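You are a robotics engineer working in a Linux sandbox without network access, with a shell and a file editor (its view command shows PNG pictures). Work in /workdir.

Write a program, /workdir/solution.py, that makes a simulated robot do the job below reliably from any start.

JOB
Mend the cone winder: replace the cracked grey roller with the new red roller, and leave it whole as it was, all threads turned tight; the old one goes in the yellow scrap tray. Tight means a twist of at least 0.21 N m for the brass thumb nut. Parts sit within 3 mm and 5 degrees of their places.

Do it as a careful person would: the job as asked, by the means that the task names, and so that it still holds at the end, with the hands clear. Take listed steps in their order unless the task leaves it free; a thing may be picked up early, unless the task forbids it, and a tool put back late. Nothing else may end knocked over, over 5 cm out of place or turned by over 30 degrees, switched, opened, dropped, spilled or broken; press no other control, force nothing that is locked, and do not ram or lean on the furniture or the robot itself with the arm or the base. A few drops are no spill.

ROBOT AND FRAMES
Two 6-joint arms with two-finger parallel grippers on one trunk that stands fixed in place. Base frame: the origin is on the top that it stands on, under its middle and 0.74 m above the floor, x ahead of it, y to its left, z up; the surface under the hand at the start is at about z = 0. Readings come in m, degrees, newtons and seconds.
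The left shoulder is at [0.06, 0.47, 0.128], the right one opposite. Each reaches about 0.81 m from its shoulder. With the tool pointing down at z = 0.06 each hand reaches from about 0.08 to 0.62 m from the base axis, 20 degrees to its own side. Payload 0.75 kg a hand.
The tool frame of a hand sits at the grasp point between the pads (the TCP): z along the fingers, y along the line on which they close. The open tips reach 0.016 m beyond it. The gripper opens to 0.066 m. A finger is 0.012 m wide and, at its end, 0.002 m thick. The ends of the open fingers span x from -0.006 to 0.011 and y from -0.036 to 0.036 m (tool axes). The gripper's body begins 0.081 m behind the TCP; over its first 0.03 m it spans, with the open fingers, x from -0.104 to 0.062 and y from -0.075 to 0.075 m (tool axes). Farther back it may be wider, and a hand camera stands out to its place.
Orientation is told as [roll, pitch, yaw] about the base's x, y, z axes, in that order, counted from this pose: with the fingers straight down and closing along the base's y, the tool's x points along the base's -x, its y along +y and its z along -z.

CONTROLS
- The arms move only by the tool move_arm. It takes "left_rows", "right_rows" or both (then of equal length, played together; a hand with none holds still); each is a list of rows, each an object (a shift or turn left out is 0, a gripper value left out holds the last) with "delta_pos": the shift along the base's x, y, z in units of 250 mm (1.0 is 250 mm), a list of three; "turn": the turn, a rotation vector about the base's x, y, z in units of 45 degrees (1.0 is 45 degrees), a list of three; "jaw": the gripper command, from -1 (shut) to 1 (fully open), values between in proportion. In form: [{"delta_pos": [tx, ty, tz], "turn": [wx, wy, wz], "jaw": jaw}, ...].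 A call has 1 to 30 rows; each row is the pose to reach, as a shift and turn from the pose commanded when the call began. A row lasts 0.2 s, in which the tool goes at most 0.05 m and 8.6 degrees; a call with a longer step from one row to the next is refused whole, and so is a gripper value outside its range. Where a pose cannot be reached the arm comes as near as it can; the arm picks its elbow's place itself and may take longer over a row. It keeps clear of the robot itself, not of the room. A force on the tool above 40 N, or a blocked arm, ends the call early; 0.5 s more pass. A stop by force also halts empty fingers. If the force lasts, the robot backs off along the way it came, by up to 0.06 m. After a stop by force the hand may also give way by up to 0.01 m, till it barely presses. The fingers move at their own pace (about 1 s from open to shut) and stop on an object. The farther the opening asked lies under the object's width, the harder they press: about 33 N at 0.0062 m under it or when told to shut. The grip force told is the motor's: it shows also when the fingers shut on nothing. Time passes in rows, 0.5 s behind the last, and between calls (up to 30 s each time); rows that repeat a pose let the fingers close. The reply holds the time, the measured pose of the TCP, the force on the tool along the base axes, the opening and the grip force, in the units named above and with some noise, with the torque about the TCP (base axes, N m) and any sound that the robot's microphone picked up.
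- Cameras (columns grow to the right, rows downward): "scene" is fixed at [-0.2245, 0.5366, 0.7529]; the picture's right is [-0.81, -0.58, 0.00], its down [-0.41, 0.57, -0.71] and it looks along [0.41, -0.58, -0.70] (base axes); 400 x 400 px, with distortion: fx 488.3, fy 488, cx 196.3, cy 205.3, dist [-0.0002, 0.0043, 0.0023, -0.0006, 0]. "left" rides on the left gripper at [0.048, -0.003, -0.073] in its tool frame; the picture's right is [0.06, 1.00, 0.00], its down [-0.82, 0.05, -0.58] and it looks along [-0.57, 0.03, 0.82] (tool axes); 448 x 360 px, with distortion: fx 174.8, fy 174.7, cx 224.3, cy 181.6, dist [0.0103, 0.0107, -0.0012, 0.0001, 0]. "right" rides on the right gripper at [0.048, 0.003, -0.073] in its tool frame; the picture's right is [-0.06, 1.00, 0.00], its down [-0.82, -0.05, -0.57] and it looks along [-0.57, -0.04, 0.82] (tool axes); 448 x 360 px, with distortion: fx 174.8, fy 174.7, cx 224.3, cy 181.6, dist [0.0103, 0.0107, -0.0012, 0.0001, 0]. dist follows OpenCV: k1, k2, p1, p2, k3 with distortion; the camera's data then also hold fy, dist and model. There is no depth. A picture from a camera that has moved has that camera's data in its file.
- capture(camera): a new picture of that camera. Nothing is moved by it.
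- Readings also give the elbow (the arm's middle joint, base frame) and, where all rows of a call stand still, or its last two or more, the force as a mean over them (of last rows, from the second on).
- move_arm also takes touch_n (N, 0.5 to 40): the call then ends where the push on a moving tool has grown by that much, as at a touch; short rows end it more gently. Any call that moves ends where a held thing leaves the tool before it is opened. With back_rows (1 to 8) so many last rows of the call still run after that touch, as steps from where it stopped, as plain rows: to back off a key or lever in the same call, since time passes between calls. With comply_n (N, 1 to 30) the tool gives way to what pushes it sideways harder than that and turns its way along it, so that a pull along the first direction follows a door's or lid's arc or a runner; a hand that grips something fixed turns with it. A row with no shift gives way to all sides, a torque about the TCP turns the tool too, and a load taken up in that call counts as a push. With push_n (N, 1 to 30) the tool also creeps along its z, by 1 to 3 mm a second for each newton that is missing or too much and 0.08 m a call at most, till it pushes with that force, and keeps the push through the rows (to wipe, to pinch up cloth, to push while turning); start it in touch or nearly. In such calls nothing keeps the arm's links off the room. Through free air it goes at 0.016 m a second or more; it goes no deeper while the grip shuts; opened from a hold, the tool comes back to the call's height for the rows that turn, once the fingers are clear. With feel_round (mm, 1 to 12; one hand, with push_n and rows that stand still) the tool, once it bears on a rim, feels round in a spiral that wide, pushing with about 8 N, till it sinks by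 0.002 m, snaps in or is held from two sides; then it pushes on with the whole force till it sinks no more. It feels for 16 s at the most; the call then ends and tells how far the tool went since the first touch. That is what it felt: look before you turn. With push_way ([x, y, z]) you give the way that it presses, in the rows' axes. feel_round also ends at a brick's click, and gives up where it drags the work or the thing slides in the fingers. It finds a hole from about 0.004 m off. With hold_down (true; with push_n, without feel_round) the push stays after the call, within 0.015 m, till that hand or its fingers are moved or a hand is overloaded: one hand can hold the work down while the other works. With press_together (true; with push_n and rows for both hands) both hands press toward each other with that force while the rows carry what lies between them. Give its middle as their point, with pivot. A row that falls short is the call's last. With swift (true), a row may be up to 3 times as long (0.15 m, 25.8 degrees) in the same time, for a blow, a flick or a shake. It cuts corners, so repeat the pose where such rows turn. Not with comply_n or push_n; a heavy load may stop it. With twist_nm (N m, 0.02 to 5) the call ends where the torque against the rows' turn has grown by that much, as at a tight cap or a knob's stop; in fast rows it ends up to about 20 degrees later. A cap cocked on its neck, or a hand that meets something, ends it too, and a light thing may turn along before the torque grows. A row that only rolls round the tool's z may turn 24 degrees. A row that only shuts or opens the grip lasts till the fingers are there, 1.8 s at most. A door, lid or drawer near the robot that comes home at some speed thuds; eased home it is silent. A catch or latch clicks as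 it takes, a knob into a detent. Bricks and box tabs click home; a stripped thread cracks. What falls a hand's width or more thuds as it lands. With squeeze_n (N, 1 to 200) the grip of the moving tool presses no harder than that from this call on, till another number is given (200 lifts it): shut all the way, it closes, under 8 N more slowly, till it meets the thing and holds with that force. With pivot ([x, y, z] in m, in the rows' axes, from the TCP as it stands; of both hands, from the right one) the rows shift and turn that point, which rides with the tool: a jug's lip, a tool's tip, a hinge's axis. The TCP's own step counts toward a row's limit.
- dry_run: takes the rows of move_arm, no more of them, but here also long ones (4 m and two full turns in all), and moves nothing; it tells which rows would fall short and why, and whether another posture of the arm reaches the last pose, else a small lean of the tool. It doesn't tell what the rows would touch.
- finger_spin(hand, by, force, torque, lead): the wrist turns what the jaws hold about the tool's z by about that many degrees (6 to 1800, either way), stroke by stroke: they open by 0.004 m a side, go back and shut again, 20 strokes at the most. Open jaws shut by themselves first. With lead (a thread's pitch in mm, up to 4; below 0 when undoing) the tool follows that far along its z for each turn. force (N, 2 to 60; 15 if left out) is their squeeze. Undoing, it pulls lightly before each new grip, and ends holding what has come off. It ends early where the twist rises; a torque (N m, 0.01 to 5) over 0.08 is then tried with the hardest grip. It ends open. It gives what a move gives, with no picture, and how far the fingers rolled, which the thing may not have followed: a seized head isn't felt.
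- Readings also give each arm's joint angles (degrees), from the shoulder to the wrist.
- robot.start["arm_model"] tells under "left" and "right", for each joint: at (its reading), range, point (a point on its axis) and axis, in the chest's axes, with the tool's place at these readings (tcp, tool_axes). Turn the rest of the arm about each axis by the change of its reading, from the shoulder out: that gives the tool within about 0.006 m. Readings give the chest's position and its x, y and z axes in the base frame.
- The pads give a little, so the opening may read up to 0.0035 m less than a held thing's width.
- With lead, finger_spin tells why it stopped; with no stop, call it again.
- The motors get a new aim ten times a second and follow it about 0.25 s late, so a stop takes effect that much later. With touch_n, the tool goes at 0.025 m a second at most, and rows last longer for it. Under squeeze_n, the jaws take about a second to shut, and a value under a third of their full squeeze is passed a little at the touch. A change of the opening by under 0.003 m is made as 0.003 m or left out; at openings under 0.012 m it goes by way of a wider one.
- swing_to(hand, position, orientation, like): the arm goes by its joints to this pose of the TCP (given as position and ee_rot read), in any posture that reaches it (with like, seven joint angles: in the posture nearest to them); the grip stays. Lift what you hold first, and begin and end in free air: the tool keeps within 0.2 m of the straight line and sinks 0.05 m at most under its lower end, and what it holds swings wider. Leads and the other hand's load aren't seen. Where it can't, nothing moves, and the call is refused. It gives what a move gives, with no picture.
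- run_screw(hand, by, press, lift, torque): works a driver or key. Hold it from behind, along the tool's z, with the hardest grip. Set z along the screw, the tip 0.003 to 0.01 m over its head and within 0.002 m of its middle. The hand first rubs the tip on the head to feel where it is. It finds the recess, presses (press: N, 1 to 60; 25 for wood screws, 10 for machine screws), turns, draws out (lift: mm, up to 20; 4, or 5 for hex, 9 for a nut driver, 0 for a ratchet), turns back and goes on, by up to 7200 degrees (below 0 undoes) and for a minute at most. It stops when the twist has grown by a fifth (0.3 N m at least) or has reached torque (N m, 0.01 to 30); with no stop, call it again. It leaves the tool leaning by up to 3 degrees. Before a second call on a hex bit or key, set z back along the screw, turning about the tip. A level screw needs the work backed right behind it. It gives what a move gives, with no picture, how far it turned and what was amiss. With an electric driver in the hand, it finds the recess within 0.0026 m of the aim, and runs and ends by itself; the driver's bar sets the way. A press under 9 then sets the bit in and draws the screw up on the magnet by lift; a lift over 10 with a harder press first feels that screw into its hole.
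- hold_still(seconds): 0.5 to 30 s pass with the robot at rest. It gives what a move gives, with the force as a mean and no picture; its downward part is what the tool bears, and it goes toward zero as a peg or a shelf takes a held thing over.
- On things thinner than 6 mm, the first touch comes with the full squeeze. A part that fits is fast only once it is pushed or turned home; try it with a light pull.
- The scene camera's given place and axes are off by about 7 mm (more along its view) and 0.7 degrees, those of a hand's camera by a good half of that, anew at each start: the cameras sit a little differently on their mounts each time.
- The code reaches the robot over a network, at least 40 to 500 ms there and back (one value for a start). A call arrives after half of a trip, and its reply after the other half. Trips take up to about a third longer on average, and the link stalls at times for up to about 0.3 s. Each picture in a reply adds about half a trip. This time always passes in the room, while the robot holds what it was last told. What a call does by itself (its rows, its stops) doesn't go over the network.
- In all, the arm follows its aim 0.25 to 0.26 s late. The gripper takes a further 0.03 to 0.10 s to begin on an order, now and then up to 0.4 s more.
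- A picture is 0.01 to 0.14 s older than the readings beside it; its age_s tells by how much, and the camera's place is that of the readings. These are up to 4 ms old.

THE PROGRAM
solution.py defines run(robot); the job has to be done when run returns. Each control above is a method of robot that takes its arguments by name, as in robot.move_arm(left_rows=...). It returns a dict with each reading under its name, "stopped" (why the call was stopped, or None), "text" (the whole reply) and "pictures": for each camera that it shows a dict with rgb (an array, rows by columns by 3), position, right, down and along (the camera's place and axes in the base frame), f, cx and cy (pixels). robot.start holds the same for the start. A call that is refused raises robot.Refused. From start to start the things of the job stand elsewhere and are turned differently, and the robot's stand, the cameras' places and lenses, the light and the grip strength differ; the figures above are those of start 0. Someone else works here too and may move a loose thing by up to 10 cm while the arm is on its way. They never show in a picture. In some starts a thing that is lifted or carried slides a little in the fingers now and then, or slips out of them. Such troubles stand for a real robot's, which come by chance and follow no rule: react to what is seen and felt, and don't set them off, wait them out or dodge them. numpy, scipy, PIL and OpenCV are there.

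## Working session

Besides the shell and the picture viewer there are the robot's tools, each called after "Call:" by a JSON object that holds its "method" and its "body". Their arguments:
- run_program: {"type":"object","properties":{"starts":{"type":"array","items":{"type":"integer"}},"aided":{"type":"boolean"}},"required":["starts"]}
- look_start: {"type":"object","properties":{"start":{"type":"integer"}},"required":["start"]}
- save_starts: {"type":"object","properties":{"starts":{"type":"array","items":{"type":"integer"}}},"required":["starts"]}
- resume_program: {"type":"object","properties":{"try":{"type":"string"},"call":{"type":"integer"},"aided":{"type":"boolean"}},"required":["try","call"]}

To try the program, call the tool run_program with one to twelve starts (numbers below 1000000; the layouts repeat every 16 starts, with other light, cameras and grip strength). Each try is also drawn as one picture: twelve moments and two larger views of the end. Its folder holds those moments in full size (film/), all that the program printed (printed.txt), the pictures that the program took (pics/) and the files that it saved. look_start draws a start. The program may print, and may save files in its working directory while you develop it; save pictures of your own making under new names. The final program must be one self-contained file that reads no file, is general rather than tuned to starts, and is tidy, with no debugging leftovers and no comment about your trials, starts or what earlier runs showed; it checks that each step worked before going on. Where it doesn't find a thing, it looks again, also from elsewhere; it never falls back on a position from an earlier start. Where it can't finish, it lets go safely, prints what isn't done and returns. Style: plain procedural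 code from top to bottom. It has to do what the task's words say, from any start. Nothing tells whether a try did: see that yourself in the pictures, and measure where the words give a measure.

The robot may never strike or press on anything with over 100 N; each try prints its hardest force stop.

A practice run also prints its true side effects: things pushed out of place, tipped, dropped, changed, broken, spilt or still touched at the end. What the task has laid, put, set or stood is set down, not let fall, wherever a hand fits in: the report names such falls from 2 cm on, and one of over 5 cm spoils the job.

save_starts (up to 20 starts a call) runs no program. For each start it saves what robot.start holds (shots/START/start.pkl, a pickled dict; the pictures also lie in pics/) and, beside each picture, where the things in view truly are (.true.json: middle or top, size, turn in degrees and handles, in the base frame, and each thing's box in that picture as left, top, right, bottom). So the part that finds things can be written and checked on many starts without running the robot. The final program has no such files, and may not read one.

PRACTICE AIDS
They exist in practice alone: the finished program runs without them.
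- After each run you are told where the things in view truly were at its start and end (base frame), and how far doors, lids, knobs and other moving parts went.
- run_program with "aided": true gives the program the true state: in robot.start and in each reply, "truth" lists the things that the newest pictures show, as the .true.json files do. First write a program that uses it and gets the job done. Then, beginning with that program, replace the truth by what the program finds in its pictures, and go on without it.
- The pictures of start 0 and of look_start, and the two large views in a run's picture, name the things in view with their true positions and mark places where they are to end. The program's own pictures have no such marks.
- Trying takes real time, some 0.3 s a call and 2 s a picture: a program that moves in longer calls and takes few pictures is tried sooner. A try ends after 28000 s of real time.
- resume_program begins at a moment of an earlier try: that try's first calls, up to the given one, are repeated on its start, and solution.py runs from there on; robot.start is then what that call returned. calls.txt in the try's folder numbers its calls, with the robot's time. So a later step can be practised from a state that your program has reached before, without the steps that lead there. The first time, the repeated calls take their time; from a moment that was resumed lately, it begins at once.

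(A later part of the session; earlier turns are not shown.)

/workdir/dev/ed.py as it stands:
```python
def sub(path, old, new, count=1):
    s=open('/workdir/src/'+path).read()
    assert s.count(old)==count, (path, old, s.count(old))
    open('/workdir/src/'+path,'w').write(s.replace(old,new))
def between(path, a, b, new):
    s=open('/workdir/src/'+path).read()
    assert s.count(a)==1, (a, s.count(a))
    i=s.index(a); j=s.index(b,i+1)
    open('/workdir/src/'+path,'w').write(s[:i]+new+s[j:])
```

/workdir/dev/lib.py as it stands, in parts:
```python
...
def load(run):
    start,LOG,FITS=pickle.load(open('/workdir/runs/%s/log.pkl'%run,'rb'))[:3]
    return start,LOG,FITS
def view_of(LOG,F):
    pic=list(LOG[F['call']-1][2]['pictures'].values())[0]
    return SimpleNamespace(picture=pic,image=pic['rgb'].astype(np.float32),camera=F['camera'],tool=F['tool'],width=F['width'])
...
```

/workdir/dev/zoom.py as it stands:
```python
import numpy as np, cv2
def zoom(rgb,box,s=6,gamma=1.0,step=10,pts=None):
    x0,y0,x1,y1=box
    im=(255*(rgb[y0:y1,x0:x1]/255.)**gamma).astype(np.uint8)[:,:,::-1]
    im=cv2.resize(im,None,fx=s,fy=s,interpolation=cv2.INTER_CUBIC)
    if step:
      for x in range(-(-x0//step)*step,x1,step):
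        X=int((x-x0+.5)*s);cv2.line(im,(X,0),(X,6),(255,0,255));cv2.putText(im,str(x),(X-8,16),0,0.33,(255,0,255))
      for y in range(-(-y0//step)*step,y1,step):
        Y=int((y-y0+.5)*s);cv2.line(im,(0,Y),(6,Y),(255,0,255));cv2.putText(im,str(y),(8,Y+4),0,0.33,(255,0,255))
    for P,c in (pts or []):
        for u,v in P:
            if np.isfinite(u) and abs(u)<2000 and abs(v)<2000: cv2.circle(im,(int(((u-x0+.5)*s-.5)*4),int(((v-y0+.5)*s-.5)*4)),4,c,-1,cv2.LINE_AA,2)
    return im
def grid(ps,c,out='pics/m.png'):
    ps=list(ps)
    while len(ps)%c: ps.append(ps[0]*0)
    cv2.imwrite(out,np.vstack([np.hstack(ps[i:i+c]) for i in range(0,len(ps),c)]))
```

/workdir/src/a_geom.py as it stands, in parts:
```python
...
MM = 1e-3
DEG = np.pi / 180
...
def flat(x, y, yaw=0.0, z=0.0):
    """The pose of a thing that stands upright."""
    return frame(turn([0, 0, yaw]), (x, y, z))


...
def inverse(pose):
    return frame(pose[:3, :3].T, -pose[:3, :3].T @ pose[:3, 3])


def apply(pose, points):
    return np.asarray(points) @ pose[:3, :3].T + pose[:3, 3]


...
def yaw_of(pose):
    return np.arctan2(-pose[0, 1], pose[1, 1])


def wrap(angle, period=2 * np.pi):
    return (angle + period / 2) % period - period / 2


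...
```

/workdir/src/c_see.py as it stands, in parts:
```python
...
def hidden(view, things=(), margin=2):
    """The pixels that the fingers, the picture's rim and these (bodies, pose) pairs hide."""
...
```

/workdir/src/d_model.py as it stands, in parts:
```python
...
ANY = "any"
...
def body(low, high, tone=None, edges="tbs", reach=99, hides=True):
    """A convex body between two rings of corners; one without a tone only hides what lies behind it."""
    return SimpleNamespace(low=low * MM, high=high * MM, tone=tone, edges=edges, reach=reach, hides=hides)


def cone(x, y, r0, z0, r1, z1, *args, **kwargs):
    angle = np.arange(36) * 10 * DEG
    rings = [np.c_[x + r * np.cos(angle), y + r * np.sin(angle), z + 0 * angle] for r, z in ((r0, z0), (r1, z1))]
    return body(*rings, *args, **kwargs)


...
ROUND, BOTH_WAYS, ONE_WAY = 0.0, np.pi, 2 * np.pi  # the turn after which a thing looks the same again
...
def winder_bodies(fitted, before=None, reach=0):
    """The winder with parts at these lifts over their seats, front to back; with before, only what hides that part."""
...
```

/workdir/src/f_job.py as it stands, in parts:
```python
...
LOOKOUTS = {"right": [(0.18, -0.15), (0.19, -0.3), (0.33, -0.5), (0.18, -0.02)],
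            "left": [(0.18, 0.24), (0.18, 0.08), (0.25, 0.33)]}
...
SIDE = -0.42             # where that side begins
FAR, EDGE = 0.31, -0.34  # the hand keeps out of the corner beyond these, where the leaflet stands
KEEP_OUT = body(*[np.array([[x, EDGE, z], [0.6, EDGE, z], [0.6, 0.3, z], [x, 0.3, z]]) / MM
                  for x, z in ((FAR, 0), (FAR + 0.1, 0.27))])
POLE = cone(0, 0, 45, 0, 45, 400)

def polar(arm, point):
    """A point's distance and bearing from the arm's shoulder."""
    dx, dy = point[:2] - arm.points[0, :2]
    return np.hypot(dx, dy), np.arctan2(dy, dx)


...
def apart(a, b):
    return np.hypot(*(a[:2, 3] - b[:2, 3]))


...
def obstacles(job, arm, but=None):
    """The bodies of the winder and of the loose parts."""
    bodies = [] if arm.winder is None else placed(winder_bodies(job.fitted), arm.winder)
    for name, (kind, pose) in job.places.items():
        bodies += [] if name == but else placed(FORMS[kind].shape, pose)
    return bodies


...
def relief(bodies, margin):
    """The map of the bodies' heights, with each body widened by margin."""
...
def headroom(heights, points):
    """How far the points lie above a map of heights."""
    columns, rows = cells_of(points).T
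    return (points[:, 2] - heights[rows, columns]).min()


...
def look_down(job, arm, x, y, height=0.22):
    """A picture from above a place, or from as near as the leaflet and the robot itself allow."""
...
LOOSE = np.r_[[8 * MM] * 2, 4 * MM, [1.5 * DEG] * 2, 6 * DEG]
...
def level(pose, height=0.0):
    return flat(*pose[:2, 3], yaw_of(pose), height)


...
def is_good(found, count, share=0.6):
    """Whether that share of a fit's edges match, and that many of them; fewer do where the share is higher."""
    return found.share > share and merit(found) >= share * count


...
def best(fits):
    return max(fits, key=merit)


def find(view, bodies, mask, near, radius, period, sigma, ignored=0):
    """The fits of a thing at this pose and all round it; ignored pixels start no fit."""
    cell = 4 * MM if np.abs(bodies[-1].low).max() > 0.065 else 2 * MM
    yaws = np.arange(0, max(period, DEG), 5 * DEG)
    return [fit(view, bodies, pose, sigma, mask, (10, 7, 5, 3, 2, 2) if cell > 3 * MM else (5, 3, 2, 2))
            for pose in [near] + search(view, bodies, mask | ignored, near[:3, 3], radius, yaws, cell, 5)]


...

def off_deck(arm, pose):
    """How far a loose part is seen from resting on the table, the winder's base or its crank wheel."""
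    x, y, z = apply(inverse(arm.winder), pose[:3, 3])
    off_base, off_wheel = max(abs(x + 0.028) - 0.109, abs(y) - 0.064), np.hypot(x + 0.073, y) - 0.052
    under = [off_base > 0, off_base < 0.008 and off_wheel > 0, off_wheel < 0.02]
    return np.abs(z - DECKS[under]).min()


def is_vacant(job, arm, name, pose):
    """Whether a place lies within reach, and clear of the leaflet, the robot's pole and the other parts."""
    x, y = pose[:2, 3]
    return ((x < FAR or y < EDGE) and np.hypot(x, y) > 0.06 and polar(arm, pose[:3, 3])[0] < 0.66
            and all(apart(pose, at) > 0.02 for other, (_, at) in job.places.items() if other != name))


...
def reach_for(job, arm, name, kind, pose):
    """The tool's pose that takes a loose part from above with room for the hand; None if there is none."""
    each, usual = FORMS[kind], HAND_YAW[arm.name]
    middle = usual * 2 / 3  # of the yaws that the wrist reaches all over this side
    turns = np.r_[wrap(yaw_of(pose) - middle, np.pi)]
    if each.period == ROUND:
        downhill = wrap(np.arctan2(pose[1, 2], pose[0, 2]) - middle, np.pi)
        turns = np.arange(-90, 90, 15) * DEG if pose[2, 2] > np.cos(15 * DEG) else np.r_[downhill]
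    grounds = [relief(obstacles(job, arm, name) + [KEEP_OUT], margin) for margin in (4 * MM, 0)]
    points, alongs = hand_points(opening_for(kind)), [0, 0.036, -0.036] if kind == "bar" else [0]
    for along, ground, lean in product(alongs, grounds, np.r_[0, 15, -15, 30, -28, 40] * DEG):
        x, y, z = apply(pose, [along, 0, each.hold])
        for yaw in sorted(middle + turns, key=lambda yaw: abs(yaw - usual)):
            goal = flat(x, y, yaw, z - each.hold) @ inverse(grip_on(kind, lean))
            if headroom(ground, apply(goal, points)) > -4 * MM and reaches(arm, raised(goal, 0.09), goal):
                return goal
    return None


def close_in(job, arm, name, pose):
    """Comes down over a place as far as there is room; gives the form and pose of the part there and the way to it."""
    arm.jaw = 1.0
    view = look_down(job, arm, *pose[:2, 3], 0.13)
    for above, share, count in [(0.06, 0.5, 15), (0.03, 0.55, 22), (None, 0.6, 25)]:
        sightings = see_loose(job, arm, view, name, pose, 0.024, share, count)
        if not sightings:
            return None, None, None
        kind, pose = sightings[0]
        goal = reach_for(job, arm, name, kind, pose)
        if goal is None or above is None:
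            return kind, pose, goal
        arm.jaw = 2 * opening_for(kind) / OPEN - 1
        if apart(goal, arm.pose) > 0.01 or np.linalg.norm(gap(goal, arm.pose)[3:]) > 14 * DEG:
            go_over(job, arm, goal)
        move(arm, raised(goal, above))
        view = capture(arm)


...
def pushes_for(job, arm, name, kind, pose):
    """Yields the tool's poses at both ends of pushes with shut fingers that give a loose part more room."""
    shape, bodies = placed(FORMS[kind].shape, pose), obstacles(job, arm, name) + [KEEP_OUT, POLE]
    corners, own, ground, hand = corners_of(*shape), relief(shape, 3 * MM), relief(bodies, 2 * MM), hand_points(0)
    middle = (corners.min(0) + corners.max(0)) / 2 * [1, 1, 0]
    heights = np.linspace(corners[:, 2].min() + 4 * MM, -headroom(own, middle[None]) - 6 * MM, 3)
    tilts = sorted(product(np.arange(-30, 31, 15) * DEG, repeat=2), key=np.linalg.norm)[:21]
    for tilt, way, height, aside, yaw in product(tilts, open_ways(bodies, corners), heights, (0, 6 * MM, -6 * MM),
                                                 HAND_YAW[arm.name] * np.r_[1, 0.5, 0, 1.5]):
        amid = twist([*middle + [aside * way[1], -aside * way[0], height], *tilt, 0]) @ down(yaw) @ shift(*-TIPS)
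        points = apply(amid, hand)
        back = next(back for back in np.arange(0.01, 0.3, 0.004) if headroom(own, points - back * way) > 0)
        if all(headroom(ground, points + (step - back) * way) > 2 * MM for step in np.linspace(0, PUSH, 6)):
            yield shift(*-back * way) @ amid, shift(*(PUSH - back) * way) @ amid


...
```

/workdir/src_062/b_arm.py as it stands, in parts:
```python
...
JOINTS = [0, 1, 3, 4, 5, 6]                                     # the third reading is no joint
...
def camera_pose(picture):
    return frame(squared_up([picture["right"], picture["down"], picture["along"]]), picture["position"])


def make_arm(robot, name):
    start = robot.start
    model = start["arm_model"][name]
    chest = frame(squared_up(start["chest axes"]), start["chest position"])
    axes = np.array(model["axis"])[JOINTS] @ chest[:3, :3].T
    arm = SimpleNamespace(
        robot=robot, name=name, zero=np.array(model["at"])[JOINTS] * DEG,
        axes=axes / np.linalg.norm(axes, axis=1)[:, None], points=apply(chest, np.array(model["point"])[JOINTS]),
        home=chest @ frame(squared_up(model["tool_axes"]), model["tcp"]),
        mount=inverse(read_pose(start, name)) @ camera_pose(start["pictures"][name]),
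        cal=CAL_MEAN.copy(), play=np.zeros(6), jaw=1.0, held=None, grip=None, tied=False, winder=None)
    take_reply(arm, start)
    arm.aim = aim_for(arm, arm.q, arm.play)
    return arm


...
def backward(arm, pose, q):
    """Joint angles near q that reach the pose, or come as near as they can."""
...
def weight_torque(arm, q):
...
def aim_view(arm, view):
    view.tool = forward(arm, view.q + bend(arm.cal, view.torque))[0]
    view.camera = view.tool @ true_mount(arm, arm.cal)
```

```bash
cd /workdir && cat src/c_see.py src/d_model.py src/e_cal.py
```

```text
# ---------------------------------------------------------------- outlines in pictures

TABLE_HUE = (-0.165, 0.18)


def project(view, camera, points):
    pic = view.picture
    local = (np.asarray(points) - camera[:3, 3]) @ camera[:3, :3]
    depth = np.maximum(local[..., 2], MM)
    x, y = np.clip(local[..., 0] / depth, -3, 3), np.clip(local[..., 1] / depth, -3, 3)
    k1, k2, p1, p2, k3 = pic["dist"]
    r = x * x + y * y
    gain = 1 + r * (k1 + r * (k2 + r * k3))
    return np.stack([pic["cx"] + pic["f"] * (x * gain + 2 * p1 * x * y + p2 * (r + 2 * x * x)),
                     pic["cy"] + pic["fy"] * (y * gain + p1 * (r + 2 * y * y) + 2 * p2 * x * y)], -1)


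def sample(image, pixels, outside=None):
    pixels = pixels.astype(np.float32)
    border = cv2.BORDER_REPLICATE if outside is None else cv2.BORDER_CONSTANT
    return cv2.remap(image, pixels[..., 0], pixels[..., 1], cv2.INTER_LINEAR, borderMode=border,
                     borderValue=outside or 0)


def profiles(view, pixels, normals, steps):
    """The colours along each normal, averaged a little along the edge."""
    along = normals[:, ::-1] * [1, -1]
    line = steps[None, :, None] * normals[:, None]
    return sum(sample(view.image, (pixels + side * along)[:, None] + line) for side in (-1, 0, 1)) / 3


def find_edges(view, pixels, normals, tone, reach):
    """How far along each outward normal the tone ends, and how sharply."""
    steps = np.arange(-reach - 3, reach + 3.01, 0.5)
    light = np.log(profiles(view, pixels, normals, steps) + 12)
    slope = 2 * ndimage.gaussian_filter1d(light, 1.6, axis=1, order=1, mode="nearest")
    if tone == ANY:
        slope = np.linalg.norm(slope - 0.6 * slope.mean(2, keepdims=True), axis=2)
    else:
        slope = -slope @ np.array(tone)
    best = np.argmax(slope * np.exp(-0.5 * (steps / (1.2 * reach)) ** 2) * (np.abs(steps) <= reach), axis=1)
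    offset, strength = steps[best], slope[np.arange(len(best)), best]
    for _ in range(2):
        colours = profiles(view, pixels + offset[:, None] * normals, normals, np.arange(-2.5, 2.51, 0.5)) ** 2.2
        outer = colours[:, -2:].mean(1)
        contrast = colours[:, :2].mean(1) - outer
        cover = ((colours[:, 2:-2] - outer[:, None]) * contrast[:, None]).sum((1, 2))
        offset = offset + np.clip(0.5 * cover / ((contrast ** 2).sum(1) + 1e-6) - 1.75, -0.6, 0.6)
    return offset, strength


def corners_of(*bodies):
    return np.vstack([ring for body in bodies for ring in (body.low, body.high)])


def footprint(corners):
    """The outermost of these corners as seen from above, counter-clockwise."""
    return cv2.convexHull(np.float32(corners[:, :2]))[:, 0].astype(float)


def segments(body, eye):
    """The pairs of corners that make up a convex body's outline from this eye."""
    low, high = body.low, body.high
    n = len(low)
    i = np.arange(n)
    j = (i + 1) % n
    up = high.mean(0) - low.mean(0)
    side = (np.cross(low[j] - low, high - low) * (eye - low)).sum(1) > 0
    top, bottom = up @ (eye - high[0]) > 0, up @ (eye - low[0]) < 0
    kinds = {"t": np.c_[i + n, j + n][side != top], "b": np.c_[i, j][side != bottom],
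             "s": np.c_[j, j + n][side != side[j]]}
    return np.vstack([kinds[kind] for kind in body.edges])


def outline(view, camera, body):
    """Evenly spread points of the body's outline, their pixels and outward normals."""
    corners = corners_of(body)
    seen = project(view, camera, corners)
    pairs = segments(body, camera[:3, 3])
    lengths = np.clip(np.linalg.norm(seen[pairs[:, 1]] - seen[pairs[:, 0]], axis=1), 1e-6, 500)
    ends = np.r_[0, np.cumsum(lengths)]
    marks = np.arange(1.25, ends[-1], 2.5)
    k = np.searchsorted(ends, marks) - 1
    a, b = corners[pairs[k, 0]], corners[pairs[k, 1]]
    points = a + (b - a) * ((marks - ends[k]) / lengths[k])[:, None]
    pixels, normals = edge_normals(view, camera, points, b - a)
    inward = ((pixels - project(view, camera, corners.mean(0))) * normals).sum(1) < 0
    normals[inward] *= -1
    return points, pixels, normals


def edge_normals(view, camera, points, tangents):
    pixels = project(view, camera, points)
    normals = (project(view, camera, points + 1e-4 * tangents) - pixels)[:, ::-1] * [-1, 1]
    return pixels, normals / (np.linalg.norm(normals, axis=1)[:, None] + 1e-12)


def cover(mask, view, camera, corners, margin=2):
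    hull = cv2.convexHull(np.round(project(view, camera, corners)).astype(np.int32))
    cv2.fillConvexPoly(mask, hull, 1)
    if margin:
        cv2.polylines(mask, [hull], True, 1, 2 * margin + 1)


def hidden(view, things=(), margin=2):
    """The pixels that the fingers, the picture's rim and these (bodies, pose) pairs hide."""
    mask = np.ones(view.image.shape[:2], np.uint8)
    mask[3:-3, 3:-3] = 0
    if view.tool is not None:
        for corners in finger_hulls(view.width):
            cover(mask, view, view.camera, apply(view.tool, corners), margin)
    for bodies, pose in things:
        for body in bodies:
            cover(mask, view, view.camera, apply(pose, corners_of(body)), margin)
    return mask


def hues_of(view):
    """Each pixel's hue, the logarithms of red over green and of green over blue, less the cast seen on the table."""
    light = cv2.GaussianBlur(view.image, (0, 0), 0.6)
    hues = -np.diff(np.log(light + 10))
    green = (hues[..., 1] - hues[..., 0] > 0.2) & (hues < [0.15, 0.6]).all(2) & (light[..., 1] > 50)
    cast = np.median(np.r_[hues[green], [TABLE_HUE]], axis=0) - TABLE_HUE
    return hues - cast * np.interp(light.mean(2, keepdims=True), [225, 250], [1, 0])


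def of_hue(view, hue):
    """The pixels that have this hue, or one that glare has paled."""
    hues, hue = hues_of(view), np.array(hue)
    depth = np.clip(hues @ hue / (hue @ hue), np.interp(view.image.max(2), [130, 240], [0.8, 0.3]), 1.1)
    return np.linalg.norm(hues - depth[..., None] * hue, axis=2) < 0.15 + 0.1 * depth * np.hypot(*hue)


def silhouette(view):
    """The view with all that isn't green table made plain light, which hides glints and shadows."""
    light = np.interp(np.linalg.norm(hues_of(view) - TABLE_HUE, axis=2), [0.13, 0.27], [100, 200])
    light = cv2.GaussianBlur(cv2.morphologyEx(np.float32(light), cv2.MORPH_CLOSE, np.ones((3, 3))), (0, 0), 0.7)
    return SimpleNamespace(**{**vars(view), "image": np.dstack([light] * 3)})


def filled_share(view, bodies, pose, mask, pixels):
    """How much of what shows of the bodies is made up of these pixels."""
    inside = np.zeros_like(mask)
    for body in bodies:
        cover(inside, view, view.camera, apply(pose, corners_of(body)), 0)
    inside = inside > mask
    return (inside & pixels).sum() / max(inside.sum(), 1)


def is_free(mask, pixels):
    index = np.clip(np.round(pixels).astype(int), 0, [mask.shape[1] - 1, mask.shape[0] - 1])
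    return mask[index[..., 1], index[..., 0]] == 0


def match_edges(view, bodies, pose, mask, reach):
    """Pairs the visible outlines of the bodies, listed front to back, with edges of the picture."""
    camera = inverse(pose) @ view.camera
    mask = mask.copy()
    found = [np.zeros((0, 8))]
    for body in bodies:
        if body.tone is not None and reach <= body.reach:
            points, pixels, normals = outline(view, camera, body)
            free = is_free(mask, pixels)
            if free.any():
                points, pixels, normals = points[free], pixels[free], normals[free]
                offset, strength = find_edges(view, pixels, normals, body.tone, reach)
                found.append(np.c_[points, pixels + offset[:, None] * normals, normals, strength > 0.025])
        if body.hides:
            cover(mask, view, camera, corners_of(body))
    found = np.vstack(found)
    return found[found[:, 7] > 0, :7], len(found)


def edge_misses(view, camera, found):
    return ((project(view, camera, found[:, :3]) - found[:, 3:5]) * found[:, 5:7]).sum(1)


def fit(view, bodies, guess, sigma, mask, reaches, pivot=0.0):
    """Fits a thing's pose to the picture; sigma tells how far it may shift and turn about a point up its own axis."""
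    def pose_at(y):
        return guess @ shift(0, 0, pivot) @ twist(y) @ shift(0, 0, -pivot)

    x, info, good, count = np.zeros(6), np.zeros((6, 6)), 0, 0
    for reach in reaches:
        found, count = match_edges(view, bodies, pose_at(x), mask, reach)
        if len(found) < 8:
            return SimpleNamespace(pose=guess, info=np.zeros((6, 6)), share=0.0, count=0)
        noise = max(1.0, reach / 2)

        def misses(y):
            return edge_misses(view, inverse(pose_at(y)) @ view.camera, found) / noise

        x, info = solve(misses, x, sigma, soft=0.45, rounds=2)
        good = int((np.abs(misses(x)) * noise < 0.7).sum())
    return SimpleNamespace(pose=pose_at(x), info=info, share=good / count, count=good)


def plane_pixels(view, xs, ys, height):
    return project(view, view.camera, np.stack(np.meshgrid(xs, ys, [height], indexing="ij"), -1)[:, :, 0])


def edge_map(view, mask, xs, ys, height, tone):
    """The directions of the edges on a level plane: signed for a tone, else as doubled angles."""
    pixels = plane_pixels(view, xs, ys, height)
    light = cv2.GaussianBlur(np.log(sample(view.image, pixels) + 12), (0, 0), 1.2)
    dx, dy = np.gradient(light, axis=(0, 1))
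    if tone == ANY:
        dx, dy = [d - 0.6 * d.mean(2, keepdims=True) for d in (dx, dy)]
        edges = ((dx + 1j * dy) ** 2).sum(2) / ((dx ** 2 + dy ** 2).sum(2) + 0.025 ** 2)
    else:
        edges = -(dx + 1j * dy) @ np.array(tone)
        edges /= np.hypot(np.abs(edges), 0.03)
    return edges * is_free(mask, pixels)


def level_rings(body):
    """The level rings that stand for a body in a search."""
    if np.ptp(body.high[:, 2]) > MM:
        ring = footprint(corners_of(body))
        return [np.c_[ring, np.full(len(ring), corners_of(body)[:, 2].mean())]]
    return [body.high, body.low] if body.high[0, 2] - body.low[0, 2] > 0.03 else [body.high]


def ring_marks(ring, cell):
    """Evenly spread points of a level ring and its outward normals, as complex numbers."""
    corners = np.r_[ring, ring[:1]] @ [1, 1j, 0]
    ends = np.r_[0, np.cumsum(np.abs(np.diff(corners)))]
    marks = np.arange(cell / 2, ends[-1], cell)
    sides = np.diff(corners)[np.searchsorted(ends, marks) - 1]
    return np.interp(marks, ends, corners), -1j * sides / np.abs(sides)


def search(view, bodies, mask, centre, radius, yaws, cell, count):
    """The upright poses within radius of centre that match the picture's edges best."""
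    outlined = [b for b in bodies if b.tone is not None and b.reach > 5]
    half = int(np.hypot(*corners_of(*outlined)[:, :2].T).max() / cell) + 2
    steps = np.arange(-half - int(radius / cell), half + int(radius / cell) + 1) * cell
    xs, ys = centre[0] + steps, centre[1] + steps
    scores = np.zeros((len(yaws), len(steps) - 2 * half, len(steps) - 2 * half))
    for body in outlined:
        for ring in level_rings(body):
            edges = edge_map(view, mask, xs, ys, centre[2] + ring[0, 2], body.tone)
            points, normals = ring_marks(ring, cell)
            for score, spin in zip(scores, np.exp(1j * np.array(yaws))):
                pattern = np.zeros((2 * half + 1, 2 * half + 1), complex)
                index = np.round(points * spin / cell) + half * (1 + 1j)
                np.add.at(pattern, (index.real.astype(int), index.imag.astype(int)),
                          (normals * spin) ** (2 if body.tone == ANY else 1))
                for part in (np.real, np.imag):
                    score += cv2.matchTemplate(np.float32(part(edges)), np.float32(part(pattern)), cv2.TM_CCORR)
    poses = []
    for _ in range(count):
        k, i, j = np.unravel_index(scores.argmax(), scores.shape)
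        poses.append(flat(xs[i + half], ys[j + half], yaws[k], centre[2]))
        scores[:, max(i - 5, 0):i + 6, max(j - 5, 0):j + 6] = -np.inf
    return poses


# ---------------------------------------------------------------- shapes, in mm
# The winder's frame lies on the table under the roller's pin, its x toward the yarn guide, its y along the bar.

ANY = "any"
BLUE = (0.0, -1.0, 1.0)
WARM = (0.7, 0.0, -0.7)
RED = (0.7, -0.7, 0.0)
YELLOW = (0.4, 0.3, -0.7)
DARK = (-0.3, -0.3, -0.3)


def body(low, high, tone=None, edges="tbs", reach=99, hides=True):
    """A convex body between two rings of corners; one without a tone only hides what lies behind it."""
    return SimpleNamespace(low=low * MM, high=high * MM, tone=tone, edges=edges, reach=reach, hides=hides)


def cone(x, y, r0, z0, r1, z1, *args, **kwargs):
    angle = np.arange(36) * 10 * DEG
    rings = [np.c_[x + r * np.cos(angle), y + r * np.sin(angle), z + 0 * angle] for r, z in ((r0, z0), (r1, z1))]
    return body(*rings, *args, **kwargs)


def rim(x, y, r, z, tone, reach=99):
    return cone(x, y, r, z - 0.02, r, z, tone, "tb", reach, False)


def slab(x0, x1, y0, y1, z0, z1, round_by, *args, **kwargs):
    r = round_by
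    corners = []
    for k, centre in enumerate([(x1 - r, y1 - r), (x0 + r, y1 - r), (x0 + r, y0 + r), (x1 - r, y0 + r)]):
        angle = (k + np.linspace(0, 1, 7 if r > 3 else 2)) * np.pi / 2
        corners.append(centre + r * np.c_[np.cos(angle), np.sin(angle)])
    corners = np.vstack(corners)
    return body(*[np.c_[corners, np.full(len(corners), z)] for z in (z0, z1)], *args, **kwargs)


def placed(bodies, pose, reach=99):
    """The bodies at this pose; their edges count only once a fit is within reach pixels."""
    return [SimpleNamespace(**{**vars(b), "low": apply(pose, b.low), "high": apply(pose, b.high),
                               "reach": min(b.reach, reach)}) for b in bodies]


def roller_shape(tone):
    return [rim(0, 0, 4.35, 48, DARK, 5), rim(0, 0, 8, 48, ANY, 5), cone(0, 0, 8, 16, 8, 48, ANY, "s", 3),
            cone(0, 0, 20, 0, 20, 16, tone)]


CORE = [rim(0, 0, 4.55, 85, DARK, 5), rim(0, 0, 11.55, 85, ANY), cone(0, 0, 23, 0, 13.2, 83, ANY, "sb")]
NUT = [rim(0, 0, 3.35, 15, DARK, 3), rim(0, 0, 13.75, 15, ANY), cone(0, 0, 13.75, 3.5, 13.75, 15, ANY, "b", 2)]
UPTURNED_NUT = [NUT[0], cone(0, 0, 8, 11.5, 8, 15, DARK, "b", 3)] + placed(NUT[1:], shift(0, 0, -3.5 * MM))
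ROLLER_SIDE = [cone(0, 0, 20, 0, 20, 16, ANY), cone(0, 0, 8, 16, 8, 48, ANY, "ts")]
BAR = [rim(0, 0, 8.8, 8, ANY, 3), rim(47, 0, 3.8, 8, ANY, 2), rim(-47, 0, 3.8, 8, ANY, 2),
       slab(-60.7, 60.7, -12.75, 12.75, 0.2, 7.9, 0.2, ANY)]
TRAY = [slab(-67, 67, -67, 67, 2, 25, 12, YELLOW)]
TRAY_INSIDE = [slab(-55, 55, -55, 55, 14, 15, 8)]
GUIDE = [slab(69, 73, 11, 33, 82, 103, 1), cone(71, 22, 2, 19, 2, 85), cone(71, 22, 6, 14, 6, 19)]
BASE = [cone(0, 47, 9, 14, 8, 40), cone(0, -47, 9, 14, 8, 40), cone(-110, 0, 7, 32, 7, 68),
        cone(-73, 0, 52, 28.4, 52, 31.5, WARM), slab(16.35, 76.3, -42.05, -28.05, 13.98, 14, 0.1, WARM, hides=False),
        slab(-137, 81.7, -64.25, 64.25, 3.9, 13.05, 15.6, BLUE)]

# A finger's gripping face: x of its two long edges at the tip, how they spread behind it, and the tip's z.
FINGER = SimpleNamespace(far=-2.5 * MM, near=8.2 * MM, spread=0.303, tip=17.5 * MM, back=0.7 * MM, taper=0.06)


ROUND, BOTH_WAYS, ONE_WAY = 0.0, np.pi, 2 * np.pi  # the turn after which a thing looks the same again


def form(shape, hold, width, period=ROUND, aside=2.5):
    """A part as it rests: the height at which the pads take it, how far off the wrist's axis, and the opening."""
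    return SimpleNamespace(shape=shape, hold=hold * MM, width=width * MM, period=period, aside=aside * MM)


def lying(shape, tilt, at, width, period=ONE_WAY):
    """The form of a part that has fallen toward x and is taken this far up its axis."""
    tilted = placed(shape, frame(turn([0, tilt * DEG, 0])) @ shift(0, 0, -at * MM))
    height = -corners_of(*tilted)[:, 2].min()
    return form(placed(tilted, shift(0, 0, height)), height / MM + 3, width, period)


FORMS = {
    "core": form(CORE, 54, 34.7),
    "far nut": form(NUT, 14.5, 26.4, aside=0),
    "near nut": form(NUT, 14.5, 26.4, aside=0),
    "bar": form(BAR, 10.5, 25.2, BOTH_WAYS),
    "grey roller": form(roller_shape(ANY), 38, 15.0),
    "red roller": form(roller_shape(RED), 38, 15.0),
    "lying core": lying([cone(0, 0, 23, 0, 13, 85, ANY)], 96.7, 45, 36.5),
    "upturned nut": form(UPTURNED_NUT, 13, 26.4),
    "nut on its rim": lying([cone(0, 0, 13.5, 0, 13.5, 11.5, ANY)], 90, 5.75, 26.4, BOTH_WAYS),
    "roller on its rim": lying(ROLLER_SIDE, 90, 10, 39),
    "lying roller": lying(ROLLER_SIDE, 110.6, 10, 39),
}


def part(seat, tips, hue, falls):
    return SimpleNamespace(seat=seat, tips=np.array(tips) * MM, hue=hue, falls=falls)


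PIN_TOP, STUD_TOP = 101, 58
FALLEN_NUT, FALLEN_ROLLER = ["upturned nut", "nut on its rim"], ["roller on its rim", "lying roller"]

# Each part: its foot's place on the winder (turned as the hand comes), the heights of the tips that it has to pass on
# its way down, its hue, and the forms that it may have after a fall.
PARTS = {
    "core": part(flat(0, 0, 180 * DEG, 0.056), [PIN_TOP, 66], (0.05, 0.08), ["lying core"]),
    "far nut": part(flat(0, 0.047, 90 * DEG, 0.048), [STUD_TOP], (0.31, 1.0), FALLEN_NUT),
    "near nut": part(flat(0, -0.047, 90 * DEG, 0.048), [STUD_TOP], (0.31, 1.0), FALLEN_NUT),
    "bar": part(flat(0, 0, 90 * DEG, 0.040), [66, STUD_TOP, 48], (0.05, 0.06), []),
    "grey roller": part(flat(0, 0, 180 * DEG, 0.018), [PIN_TOP], (0.08, 0.12), FALLEN_ROLLER),
    "red roller": part(flat(0, 0, 180 * DEG, 0.018), [PIN_TOP], (1.0, 0.25), FALLEN_ROLLER),
}
PAD = (0, 0, 0.008)  # the middle of the pads' grip, in the tool's frame
TIPS = np.array([(FINGER.far + FINGER.near) / 2, 0, FINGER.tip])


def grip_on(name, lean=0.0):
    """The pose in the tool's frame in which a form is taken."""
    return inverse(shift(0, 0, FORMS[name].hold) @ down(0, lean) @ shift(-FORMS[name].aside, 0, -PAD[2]))


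def winder_bodies(fitted, before=None, reach=0):
    """The winder with parts at these lifts over their seats, front to back; with before, only what hides that part."""
    roller = any("roller" in name for name in fitted)
    posts = [cone(0, y, 3, 48 if "bar" in fitted else 40, 3, STUD_TOP) for y in (47, -47)]
    pin = [cone(0, 0, 4, 66, 4, PIN_TOP), cone(0, 0, 8, 48, 8, 66)] if roller else [cone(0, 0, 4, 18, 4, PIN_TOP)]
    bodies = list(GUIDE)
    for name, each in PARTS.items():
        bodies += {"far nut": pin, "bar": posts}.get(name, [])
        if name == before:
            return bodies
        if name in fitted:
            bodies += placed(FORMS[name].shape, raised(each.seat, fitted[name]), reach)
    return bodies + BASE


def finger_hulls(width):
    def section(side, z, x0, x1, thick):
        return [[x, side * (width / 2 + y * MM), z * MM] for x in (x0 * MM, x1 * MM) for y in (0, thick)]

    hulls = []
    for side in (-1, 1):
        hulls.append(np.array(section(side, 17.5, -2.5, 9, 3) + section(side, -50, -23, 30, 33)))
        hulls.append(np.array(section(side, -45, -21, 36, 36) + section(side, -66, -42, 36, 36)))
    return hulls


def finger_edges(width):
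    """Points on the edges of both gripping faces, and the edges' directions."""
    f = FINGER
    points, tangents = [], []
    for side in (-1, 1):
        far, near = np.linspace(3, 58, 22) * MM, np.linspace(3, 38, 16) * MM
        across = f.far + (f.near - f.far) * np.linspace(0.2, 0.8, 6)
        for x, behind, tangent in [(f.far - f.spread * far, far, [-f.spread, 0, -1]),
                                   (f.near + f.spread * near, near, [-f.spread, 0, 1]),
                                   (across, 0 * across, [-1, 0, 0])]:
            points.append(np.c_[x, side * (width / 2 + f.back + f.taper * behind), f.tip - behind])
            tangents.append(np.tile(side * np.array(tangent), (len(x), 1)))
    return np.vstack(points), np.vstack(tangents)


# ---------------------------------------------------------------- calibration

def fit_fingers(arm, views):
    """Finds where the camera sits on the hand from the fingers' edges; gives that and its information."""
    steps = np.arange(-13, 13.1, 1.0) * MM
    grid = np.stack(np.meshgrid(steps, steps, steps), -1).reshape(-1, 3)
    score = -0.02 * (grid ** 2).sum(1) / (8 * MM) ** 2
    for view in views:
        points, tangents = finger_edges(view.width)
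        normals = edge_normals(view, arm.mount, points, tangents)[1]
        light = cv2.GaussianBlur(np.log(view.image.mean(2) + 20), (0, 0), 1.2)
        pixels = project(view, arm.mount, points[None] - grid[:, None])
        slope = sum(sample(cv2.Sobel(light, -1, 1 - k, k), pixels) * normals[:, k] for k in (0, 1))
        score += np.clip(slope / 0.4, -0.3, 1).mean(1) / len(views)
    x = np.r_[grid[score.argmax()], 0, 0, 0]
    for reach in (3, 2, 2):
        founds = []
        for view in views:
            points, tangents = finger_edges(view.width)
            pixels, normals = edge_normals(view, moved(arm.mount, x), points, tangents)
            offset, strength = find_edges(view, pixels, normals, DARK, reach)
            keep = (strength > 0.06) & (np.abs(pixels - [224, 180]) < [218, 174]).all(1)
            founds.append(np.c_[points, pixels + offset[:, None] * normals, normals][keep])

        def misses(y):
            each = [edge_misses(v, moved(arm.mount, y), found) for v, found in zip(views, founds)]
            return np.concatenate(each) / np.sqrt(len(views))

        x, info = solve(misses, x, CAL_SIGMA[:6], soft=0.4 / np.sqrt(len(views)), rounds=2)
    return x, info


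def calibrate(arm, views, fits, fingers):
    """Solves for the arm's calibration from sightings of the winder; gives the winder's pose and each misfit."""
    slack = np.diag(np.r_[[0.4 * MM] * 3, [0.12 * DEG] * 3] ** 2)
    sights = []
    for view, found in zip(views, fits):
        seen = inverse(view.camera) @ found.pose
        spread = np.linalg.inv(found.info + np.eye(6)) + slack
        sights.append((view, seen, np.linalg.cholesky(np.linalg.inv(spread)).T))
    mount, mount_info = fingers
    mount_root = np.linalg.cholesky(np.linalg.inv(
        np.linalg.inv(mount_info + np.eye(6)) + np.diag(np.r_[[0.5 * MM] * 3, [0.2 * DEG] * 3] ** 2))).T

    def misses(x):
        out = [mount_root @ (x[:6] - mount)]
        for view, seen, root in sights:
            camera = forward(arm, view.q + bend(x, view.torque))[0] @ true_mount(arm, x)
            out.append(root @ gap(np.eye(4), inverse(flat(*x[18:])) @ camera @ seen))
        return np.concatenate(out)

    rough = [*fits[-1].pose[:2, 3], yaw_of(fits[-1].pose)]
    x = np.r_[mount, arm.cal[6:], rough]
    sigma, mean = np.r_[CAL_SIGMA, 1, 1, 1], np.r_[CAL_MEAN, rough]
    x = solve(misses, x, sigma, mean, rounds=2)[0]
    x = solve(misses, x, sigma, mean, soft=3, rounds=2)[0]
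    arm.cal = x[:18]
    arm.pose = true_pose(arm, arm.q)
    return flat(*x[18:]), np.linalg.norm(misses(x).reshape(-1, 6), axis=1)
```

```bash
cd /workdir && cat dev/lib.py && cat > dev/leaf2.py <<'E'
exec(open('/workdir/dev/lib.py').read())
import json,time,re
sh=[body(*[np.array([[a,210,z],[-a,210,z],[-a,-210,z],[a,-210,z]],float) for a,z in ((96.5,0),(0.5,265))],ANY)]
def truth(s):
    t={x['name']:x for x in json.load(open(f'shots/{s%16}/pics/000_scene.true.json'))['things']}
    return [flat(*t[n]['centre'][:2],t[n]['yaw']*DEG) for n in('bridge bar','cone winder leaflet')]
for r in sorted(glob.glob('runs/062_*')+glob.glob('runs/061_*'))[:int(sys.argv[1])]:
    L=pickle.load(open(r+'/log.pkl','rb'));out=r[-2:]
    for side,step,pick in (('right','choose_spots',lambda S:L[2][0]['call']),('right','choose_spots',lambda S:S[0]),('left','scrap',lambda S:[F['call'] for F in L[2] if F['call']>S[0]][0])):
        S=[s for s in L[3] if s[1]==step]
        if not S: continue
        S=S[0];arm=SimpleNamespace(**S[2][side]);call=pick(S)
        pic=L[1][call-1][2]['pictures'][side];F=[F for F in L[2] if F['call']==call][0]
        v=view_of(L[1],F)
        if call==L[2][0]['call']:
            rep=[l[2] for l in L[1][:call] if l[0]=='move_arm'][-1]
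            v.q=backward(arm,camera_pose(pic)@inverse(arm.mount),np.array(rep[side+'_joint angles'])[JOINTS]*DEG);v.torque=weight_torque(arm,v.q);aim_view(arm,v)
        W,T=truth(int(r.split('start')[1]));T=level(arm.winder)@inverse(W)@T@flat(0,0,90*DEG)
        t=time.time();mask=hidden(v,[(winder_bodies(S[2]['fitted']),arm.winder)])
        f=best(find(v,sh,mask,flat(0.42,-0.06),0.15,np.pi,LOOSE));p=flat(*f.pose[:2,3],wrap(yaw_of(f.pose),np.pi))
        foot=apply(inverse(T)@p,[[-.0965,-.21,0],[-.0965,.21,0]])-[[-.0965,-.21,0],[-.0965,.21,0]]
        out+=' | %.2f/%3d %4.0f %4.0f y%4.0f %.1fs'%(f.share,f.count,foot[0,0]*1e3,foot[1,0]*1e3,foot[0,1]*1e3,time.time()-t)
    print(out,flush=True)
E
python3 dev/leaf2.py 20
```

```text
import glob,pickle,sys
src=''.join(open(f).read() for f in sorted(glob.glob('/workdir/src/[a-z]_*.py')))
exec(src)
sys.path.insert(0,'/workdir/dev')
from zoom import zoom,grid
np.set_printoptions(precision=2,suppress=True,linewidth=200)
def fmt(e): return '%s %s'%(np.round(e[:3]*1e3,1),np.round(e[3:]/DEG,2))
def load(run):
    start,LOG,FITS=pickle.load(open('/workdir/runs/%s/log.pkl'%run,'rb'))[:3]
    return start,LOG,FITS
def view_of(LOG,F):
    pic=list(LOG[F['call']-1][2]['pictures'].values())[0]
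    return SimpleNamespace(picture=pic,image=pic['rgb'].astype(np.float32),camera=F['camera'],tool=F['tool'],width=F['width'])
def ring(x,y,r,z,n=24):
    a=np.arange(n)*2*np.pi/n
    return np.c_[x+r*np.cos(a),y+r*np.sin(a),z+0*a]*MM
def ray(view,cam,uv):
    p=view.picture
    K=np.array([[p['f'],0,p['cx']],[0,p['fy'],p['cy']],[0,0,1]])
    n=cv2.undistortPoints(np.array(uv,float).reshape(-1,1,2),K,np.array(p['dist']))[:,0]
    return np.c_[n,np.ones(len(n))]@cam[:3,:3].T
def around(view,cam,pt,h):
    c=project(view,cam,np.array(pt)*MM).round().astype(int)
    x0=int(np.clip(c[0]-h,0,448-2*h));y0=int(np.clip(c[1]-h,0,360-2*h))
    return (x0,y0,x0+2*h,y0+2*h)

def replay(run,name='right'):
    """all views of one arm, with call numbers (cal at mean)"""
    st,LOG,F=load(run)
    rob=SimpleNamespace(start=st);arm=make_arm(rob,name);out={}
    for i,(n,k,r) in enumerate(LOG):
        if not isinstance(r,dict): continue
        if n=='capture':
            if k['camera']==name:
                rob.capture=lambda camera,r=r:r;out[i+1]=capture(arm)
        elif name+'_position' in r: take_reply(arm,r)
    return arm,out,LOG,F
22 | 0.79/104    2   -0 y -15 0.3s | 0.69/146   -5  415 y 193 0.3s | 0.79/ 70    2    5 y   1 0.3s
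35 | 0.79/116   -3    7 y  -2 0.3s | 0.72/ 58    4   -3 y -26 0.3s | 0.57/104    8    5 y  -3 0.3s
36 | 0.88/154   -2    3 y   1 0.3s | 0.69/109    4    3 y   2 0.3s | 0.68/ 48   14    2 y -18 0.3s
40 | 0.84/169   -1    3 y   2 0.3s | 0.77/ 75    1  -10 y -44 0.3s | 0.70/ 87    9    3 y  -0 0.3s
41 | 0.97/195    1    2 y   2 0.3s | 0.76/ 82   -1    3 y   4 0.3s | 0.58/ 56   11    2 y   1 0.2s
42 | 0.95/145   -3    4 y   0 0.3s | 0.70/ 80   -0    5 y   1 0.3s | 0.69/ 65   -1    7 y  16 0.3s
43 | 0.79/141   -2    3 y   2 0.3s | 0.78/ 75    3  -10 y -40 0.3s | 0.55/ 71   11    3 y  -1 0.3s
44 | 0.86/154   -5    3 y   0 0.3s | 0.69/102    5    3 y  -1 0.3s | 0.66/ 50    4   -1 y  12 0.2s
45 | 0.86/172   -5    6 y   2 0.3s | 0.64/ 67   -1    5 y  -1 0.3s
46 | 0.85/112   -3    5 y   2 0.3s | 0.71/ 59    1   -7 y -25 0.3s
47 | 0.95/ 84    4   -2 y  -7 0.3s | 0.76/113    5    2 y   2 0.3s | 0.75/ 57    8    1 y -16 0.3s
48 | 0.88/ 97    1    3 y   2 0.3s | 0.68/105    5    4 y   1 0.3s | 0.75/ 65    2    1 y  23 0.3s
49 | 0.96/159   -0    4 y  -2 0.3s | 0.61/101    1    3 y  -1 0.3s | 0.71/ 63   10   -0 y   6 0.2s
50 | 0.90/149   -7    8 y   4 0.3s | 0.67/ 68   -2    4 y   1 0.3s | 0.72/ 63   12    1 y  21 0.3s
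51 | 0.76/115   -3    8 y  -2 0.3s | 0.82/ 68    4   -9 y -40 0.3s | 0.55/ 97    2    5 y  -1 0.3s
52 | 1.00/131   -3    1 y   2 0.3s | 0.72/ 92    4    2 y   2 0.3s | 0.68/ 46   13    0 y -23 0.2s
53 | 1.00/160    7  -10 y -17 0.3s | 0.75/115    3    6 y   1 0.3s | 0.69/ 62    7    1 y  10 0.2s
54 | 0.82/ 89    1   -0 y -14 0.3s | 0.57/147   -1   -9 y -44 0.3s | 0.75/ 62    5    3 y -15 0.3s
55 | 1.00/ 57    1    5 y -32 0.3s | 0.95/140    0    4 y  -2 0.3s | 0.94/ 62    1    5 y  -3 0.2s
56 | 0.83/171    0    4 y   1 0.3s | 0.82/ 71    2   -3 y -19 0.2s | 0.66/ 61   10   -0 y -19 0.3s
```

```bash
cd /workdir && cp -r src src_065 && cat > /tmp/e.py <<'E'
exec(open('/workdir/dev/ed.py').read())
sub('d_model.py','''def placed(bodies, pose, reach=99):''','''def wedge(x0, x1, y0, y1, z, inward, tone=None):
    """A body that stands on a rectangle, and whose two faces toward -x and +x lean inward by so much."""
    return body(*[np.array([[x1 - b, y1, h], [x0 + a, y1, h], [x0 + a, y0, h], [x1 - b, y0, h]])
                  for a, b, h in ((0, 0, 0), (*inward, z))], tone)


def placed(bodies, pose, reach=99):''')
sub('d_model.py','''GUIDE = [''','''LEAFLET = [wedge(-96.5, 96.5, -210, 210, 265, (96, 96), ANY)]
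AROUND_LEAFLET = [wedge(-106, 250, -245, 245, 275, (100, 0))]
GUIDE = [''')
between('f_job.py','KEEP_OUT = body(','POLE = cone(','''CORNER = [wedge(FAR / MM, 700, EDGE / MM, 300, 275, (100, 0))]
''')
sub('f_job.py','''FAR, EDGE = 0.31, -0.34  # the hand keeps out of the corner beyond these, where the leaflet stands''','''FAR, EDGE = 0.31, -0.34  # the leaflet stands in the corner beyond these''')
sub('f_job.py','''def off_deck(arm, pose):''','''def find_keep_out(job, arm):
    """The room that the hand keeps out of: round the leaflet and behind it or, if that isn't made out, its corner."""
    view = look_down(job, arm, *LOOKOUTS[arm.name][0], 0.25)
    mask = hidden(view, [(winder_bodies(job.fitted), arm.winder)])
    found = best(find(view, LEAFLET, mask, flat(FAR + 0.11, -0.06), 0.15, BOTH_WAYS, LOOSE))
    yaw = wrap(yaw_of(found.pose), BOTH_WAYS)
    seen = is_good(found, 60, 0.72) and abs(yaw) < 25 * DEG
    return placed(AROUND_LEAFLET, flat(*found.pose[:2, 3], yaw)) if seen else CORNER


def off_deck(arm, pose):''')
sub('f_job.py','''    x, y = pose[:2, 3]
    return ((x < FAR or y < EDGE) and np.hypot(x, y) > 0.06 and polar(arm, pose[:3, 3])[0] < 0.66
            and all(apart(pose, at) > 0.02 for other, (_, at) in job.places.items() if other != name))''','''    return (polar(arm, pose[:3, 3])[0] < 0.66 and headroom(relief(arm.keep_out + [POLE], 0), pose[None, :3, 3]) > -0.01
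            and all(apart(pose, at) > 0.02 for other, (_, at) in job.places.items() if other != name))''')
sub('f_job.py','obstacles(job, arm, name) + [KEEP_OUT], margin','obstacles(job, arm, name) + arm.keep_out, margin')
sub('f_job.py','obstacles(job, arm, name) + [KEEP_OUT, POLE]','obstacles(job, arm, name) + arm.keep_out + [POLE]')
sub('f_job.py','''    arm.jaw = 1.0
    if arm is job.right:
        find_spare''','''    arm.jaw = 1.0
    arm.keep_out = find_keep_out(job, arm)
    if arm is job.right:
        find_spare''')
sub('b_arm.py','''grip=None, tied=False, winder=None)''','''grip=None, tied=False, winder=None, keep_out=[])''')
E
python3 /tmp/e.py && grep -n "KEEP_OUT\|keep_out\|CORNER" src/*.py && sed -n 1,25p src/f_job.py && cat dev/t/res.sh dev/resume.py dev/t/faults2.py; awk 'length>120{print FILENAME": "FNR}' src/*.py
```

```text
src/b_arm.py:37:        cal=CAL_MEAN.copy(), play=np.zeros(6), jaw=1.0, held=None, grip=None, tied=False, winder=None, keep_out=[])
src/f_job.py:18:CORNER = [wedge(FAR / MM, 700, EDGE / MM, 300, 275, (100, 0))]
src/f_job.py:319:def find_keep_out(job, arm):
src/f_job.py:326:    return placed(AROUND_LEAFLET, flat(*found.pose[:2, 3], yaw)) if seen else CORNER
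src/f_job.py:339:    return (polar(arm, pose[:3, 3])[0] < 0.66 and headroom(relief(arm.keep_out + [POLE], 0), pose[None, :3, 3]) > -0.01
src/f_job.py:410:    grounds = [relief(obstacles(job, arm, name) + arm.keep_out, margin) for margin in (4 * MM, 0)]
src/f_job.py:463:    shape, bodies = placed(FORMS[kind].shape, pose), obstacles(job, arm, name) + arm.keep_out + [POLE]
src/f_job.py:801:    arm.keep_out = find_keep_out(job, arm)
# ---------------------------------------------------------------- getting about

class Trouble(Exception):
    """A step did not work."""


def must(worked, why):
    if not worked:
        raise Trouble(why)


HAND_YAW = {"left": -90 * DEG, "right": 90 * DEG}  # keeps the gripper's long side off the far edge of the table
LOOKOUTS = {"right": [(0.18, -0.15), (0.19, -0.3), (0.33, -0.5), (0.18, -0.02)],
            "left": [(0.18, 0.24), (0.18, 0.08), (0.25, 0.33)]}
GATE = (0.19, -0.31)     # the way between the winder and the right arm's side of the table
SIDE = -0.42             # where that side begins
FAR, EDGE = 0.31, -0.34  # the leaflet stands in the corner beyond these
CORNER = [wedge(FAR / MM, 700, EDGE / MM, 300, 275, (100, 0))]
POLE = cone(0, 0, 45, 0, 45, 400)


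def polar(arm, point):
    """A point's distance and bearing from the arm's shoulder."""
    dx, dy = point[:2] - arm.points[0, :2]
    return np.hypot(dx, dy), np.arctan2(dy, dx)
#!/bin/bash
# res.sh RUN IDX step side name
cat /workdir/dev/t/drop.py > /tmp/b.py
cat >> /tmp/b.py <<X
def practice(job):
    again(job,$3,job.$4,'$5')
X
python3 /workdir/dev/resume.py $1 $2 /tmp/b.py
# resume.py RUN            -> lists states
# resume.py RUN IDX body.py -> builds solution.py that thaws that state and runs body(job)
import sys,pickle,base64,subprocess,zlib
run=sys.argv[1]
L=pickle.load(open('/workdir/runs/%s/log.pkl'%run,'rb'))
if len(sys.argv)==2:
    for i,(c,n,d) in enumerate(L[3]): print(i,c,n,d['right']['held'],d['left']['held'],list(d['fitted']))
    print('end',len(L[1]));sys.exit()
c,n,d=(len(L[1]),'end',L[4]) if sys.argv[2]=='end' else L[3][int(sys.argv[2])]
st={k:v for k,v in L[0].items()}
st['pictures']={k:{a:b for a,b in p.items() if a!='rgb'} for k,p in st['pictures'].items()}
blob=base64.b64encode(zlib.compress(pickle.dumps((d,st,c)))).decode()
body=open(sys.argv[3]).read()
open('/tmp/res.py','w').write('\n\n'+body+'''
def run(robot):
    import base64,zlib
    d,st,c=_pickle.loads(zlib.decompress(base64.b64decode(%r)))
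    _J['start']=st;_LOG.extend([('skip',{},None)]*c)
    practice(_thaw(d,robot))
'''%blob)
subprocess.check_call(['./mk.sh','/tmp/res.py']);print('resume at call',c,n)


# test aid: lets go of a carried part at a random moment, while moving
_send0=send;_rows0=rows_for;_F={'rng':None,'n':{},'open':None}
_P={'core':0.07,'far nut':0.08,'near nut':0.08,'bar':0.07,'grey roller':0.08,'red roller':0.12}
def rows_for(arm,aims):
    r=_rows0(arm,aims)
    if _F['open'] is not None:
        for row in r[arm.name+'_rows'][_F['open']:]: row['jaw']=float(min(1,2*(arm.width+0.008)/OPEN-1))
    return r
def send(arm,path,plays,**k):
    if _F['rng'] is None: _F['rng']=np.random.default_rng(int(abs(arm.robot.start['pictures']['scene']['position'][0])*1e7)+len(_LOG))
    rng=_F['rng'];name=arm.held
    if name in _P and not arm.tied and holds(arm) and _F['n'].get(name,0)<1 and arm.pose[1,3]>-0.42:
        length=np.linalg.norm(gap(arm.pose,true_pose(arm,path[-1]))[:3])
        if rng.random()<_P[name]*(0.12+length/0.04):
            _F['n'][name]=1;m=int(rng.integers(0,max(1,len(path)-2)))
            _F['open']=m
            try: _send0(arm,path[:m+5],plays[:m+5],**k)
            finally: _F['open']=None
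            _say('!! DROP %s at %s'%(name,((arm.pose@arm.grip)[:3,3]*1e3).round()))
            set_jaw(arm,arm.width+0.006);set_jaw(arm,0)
            return False
    return _send0(arm,path,plays,**k)
```

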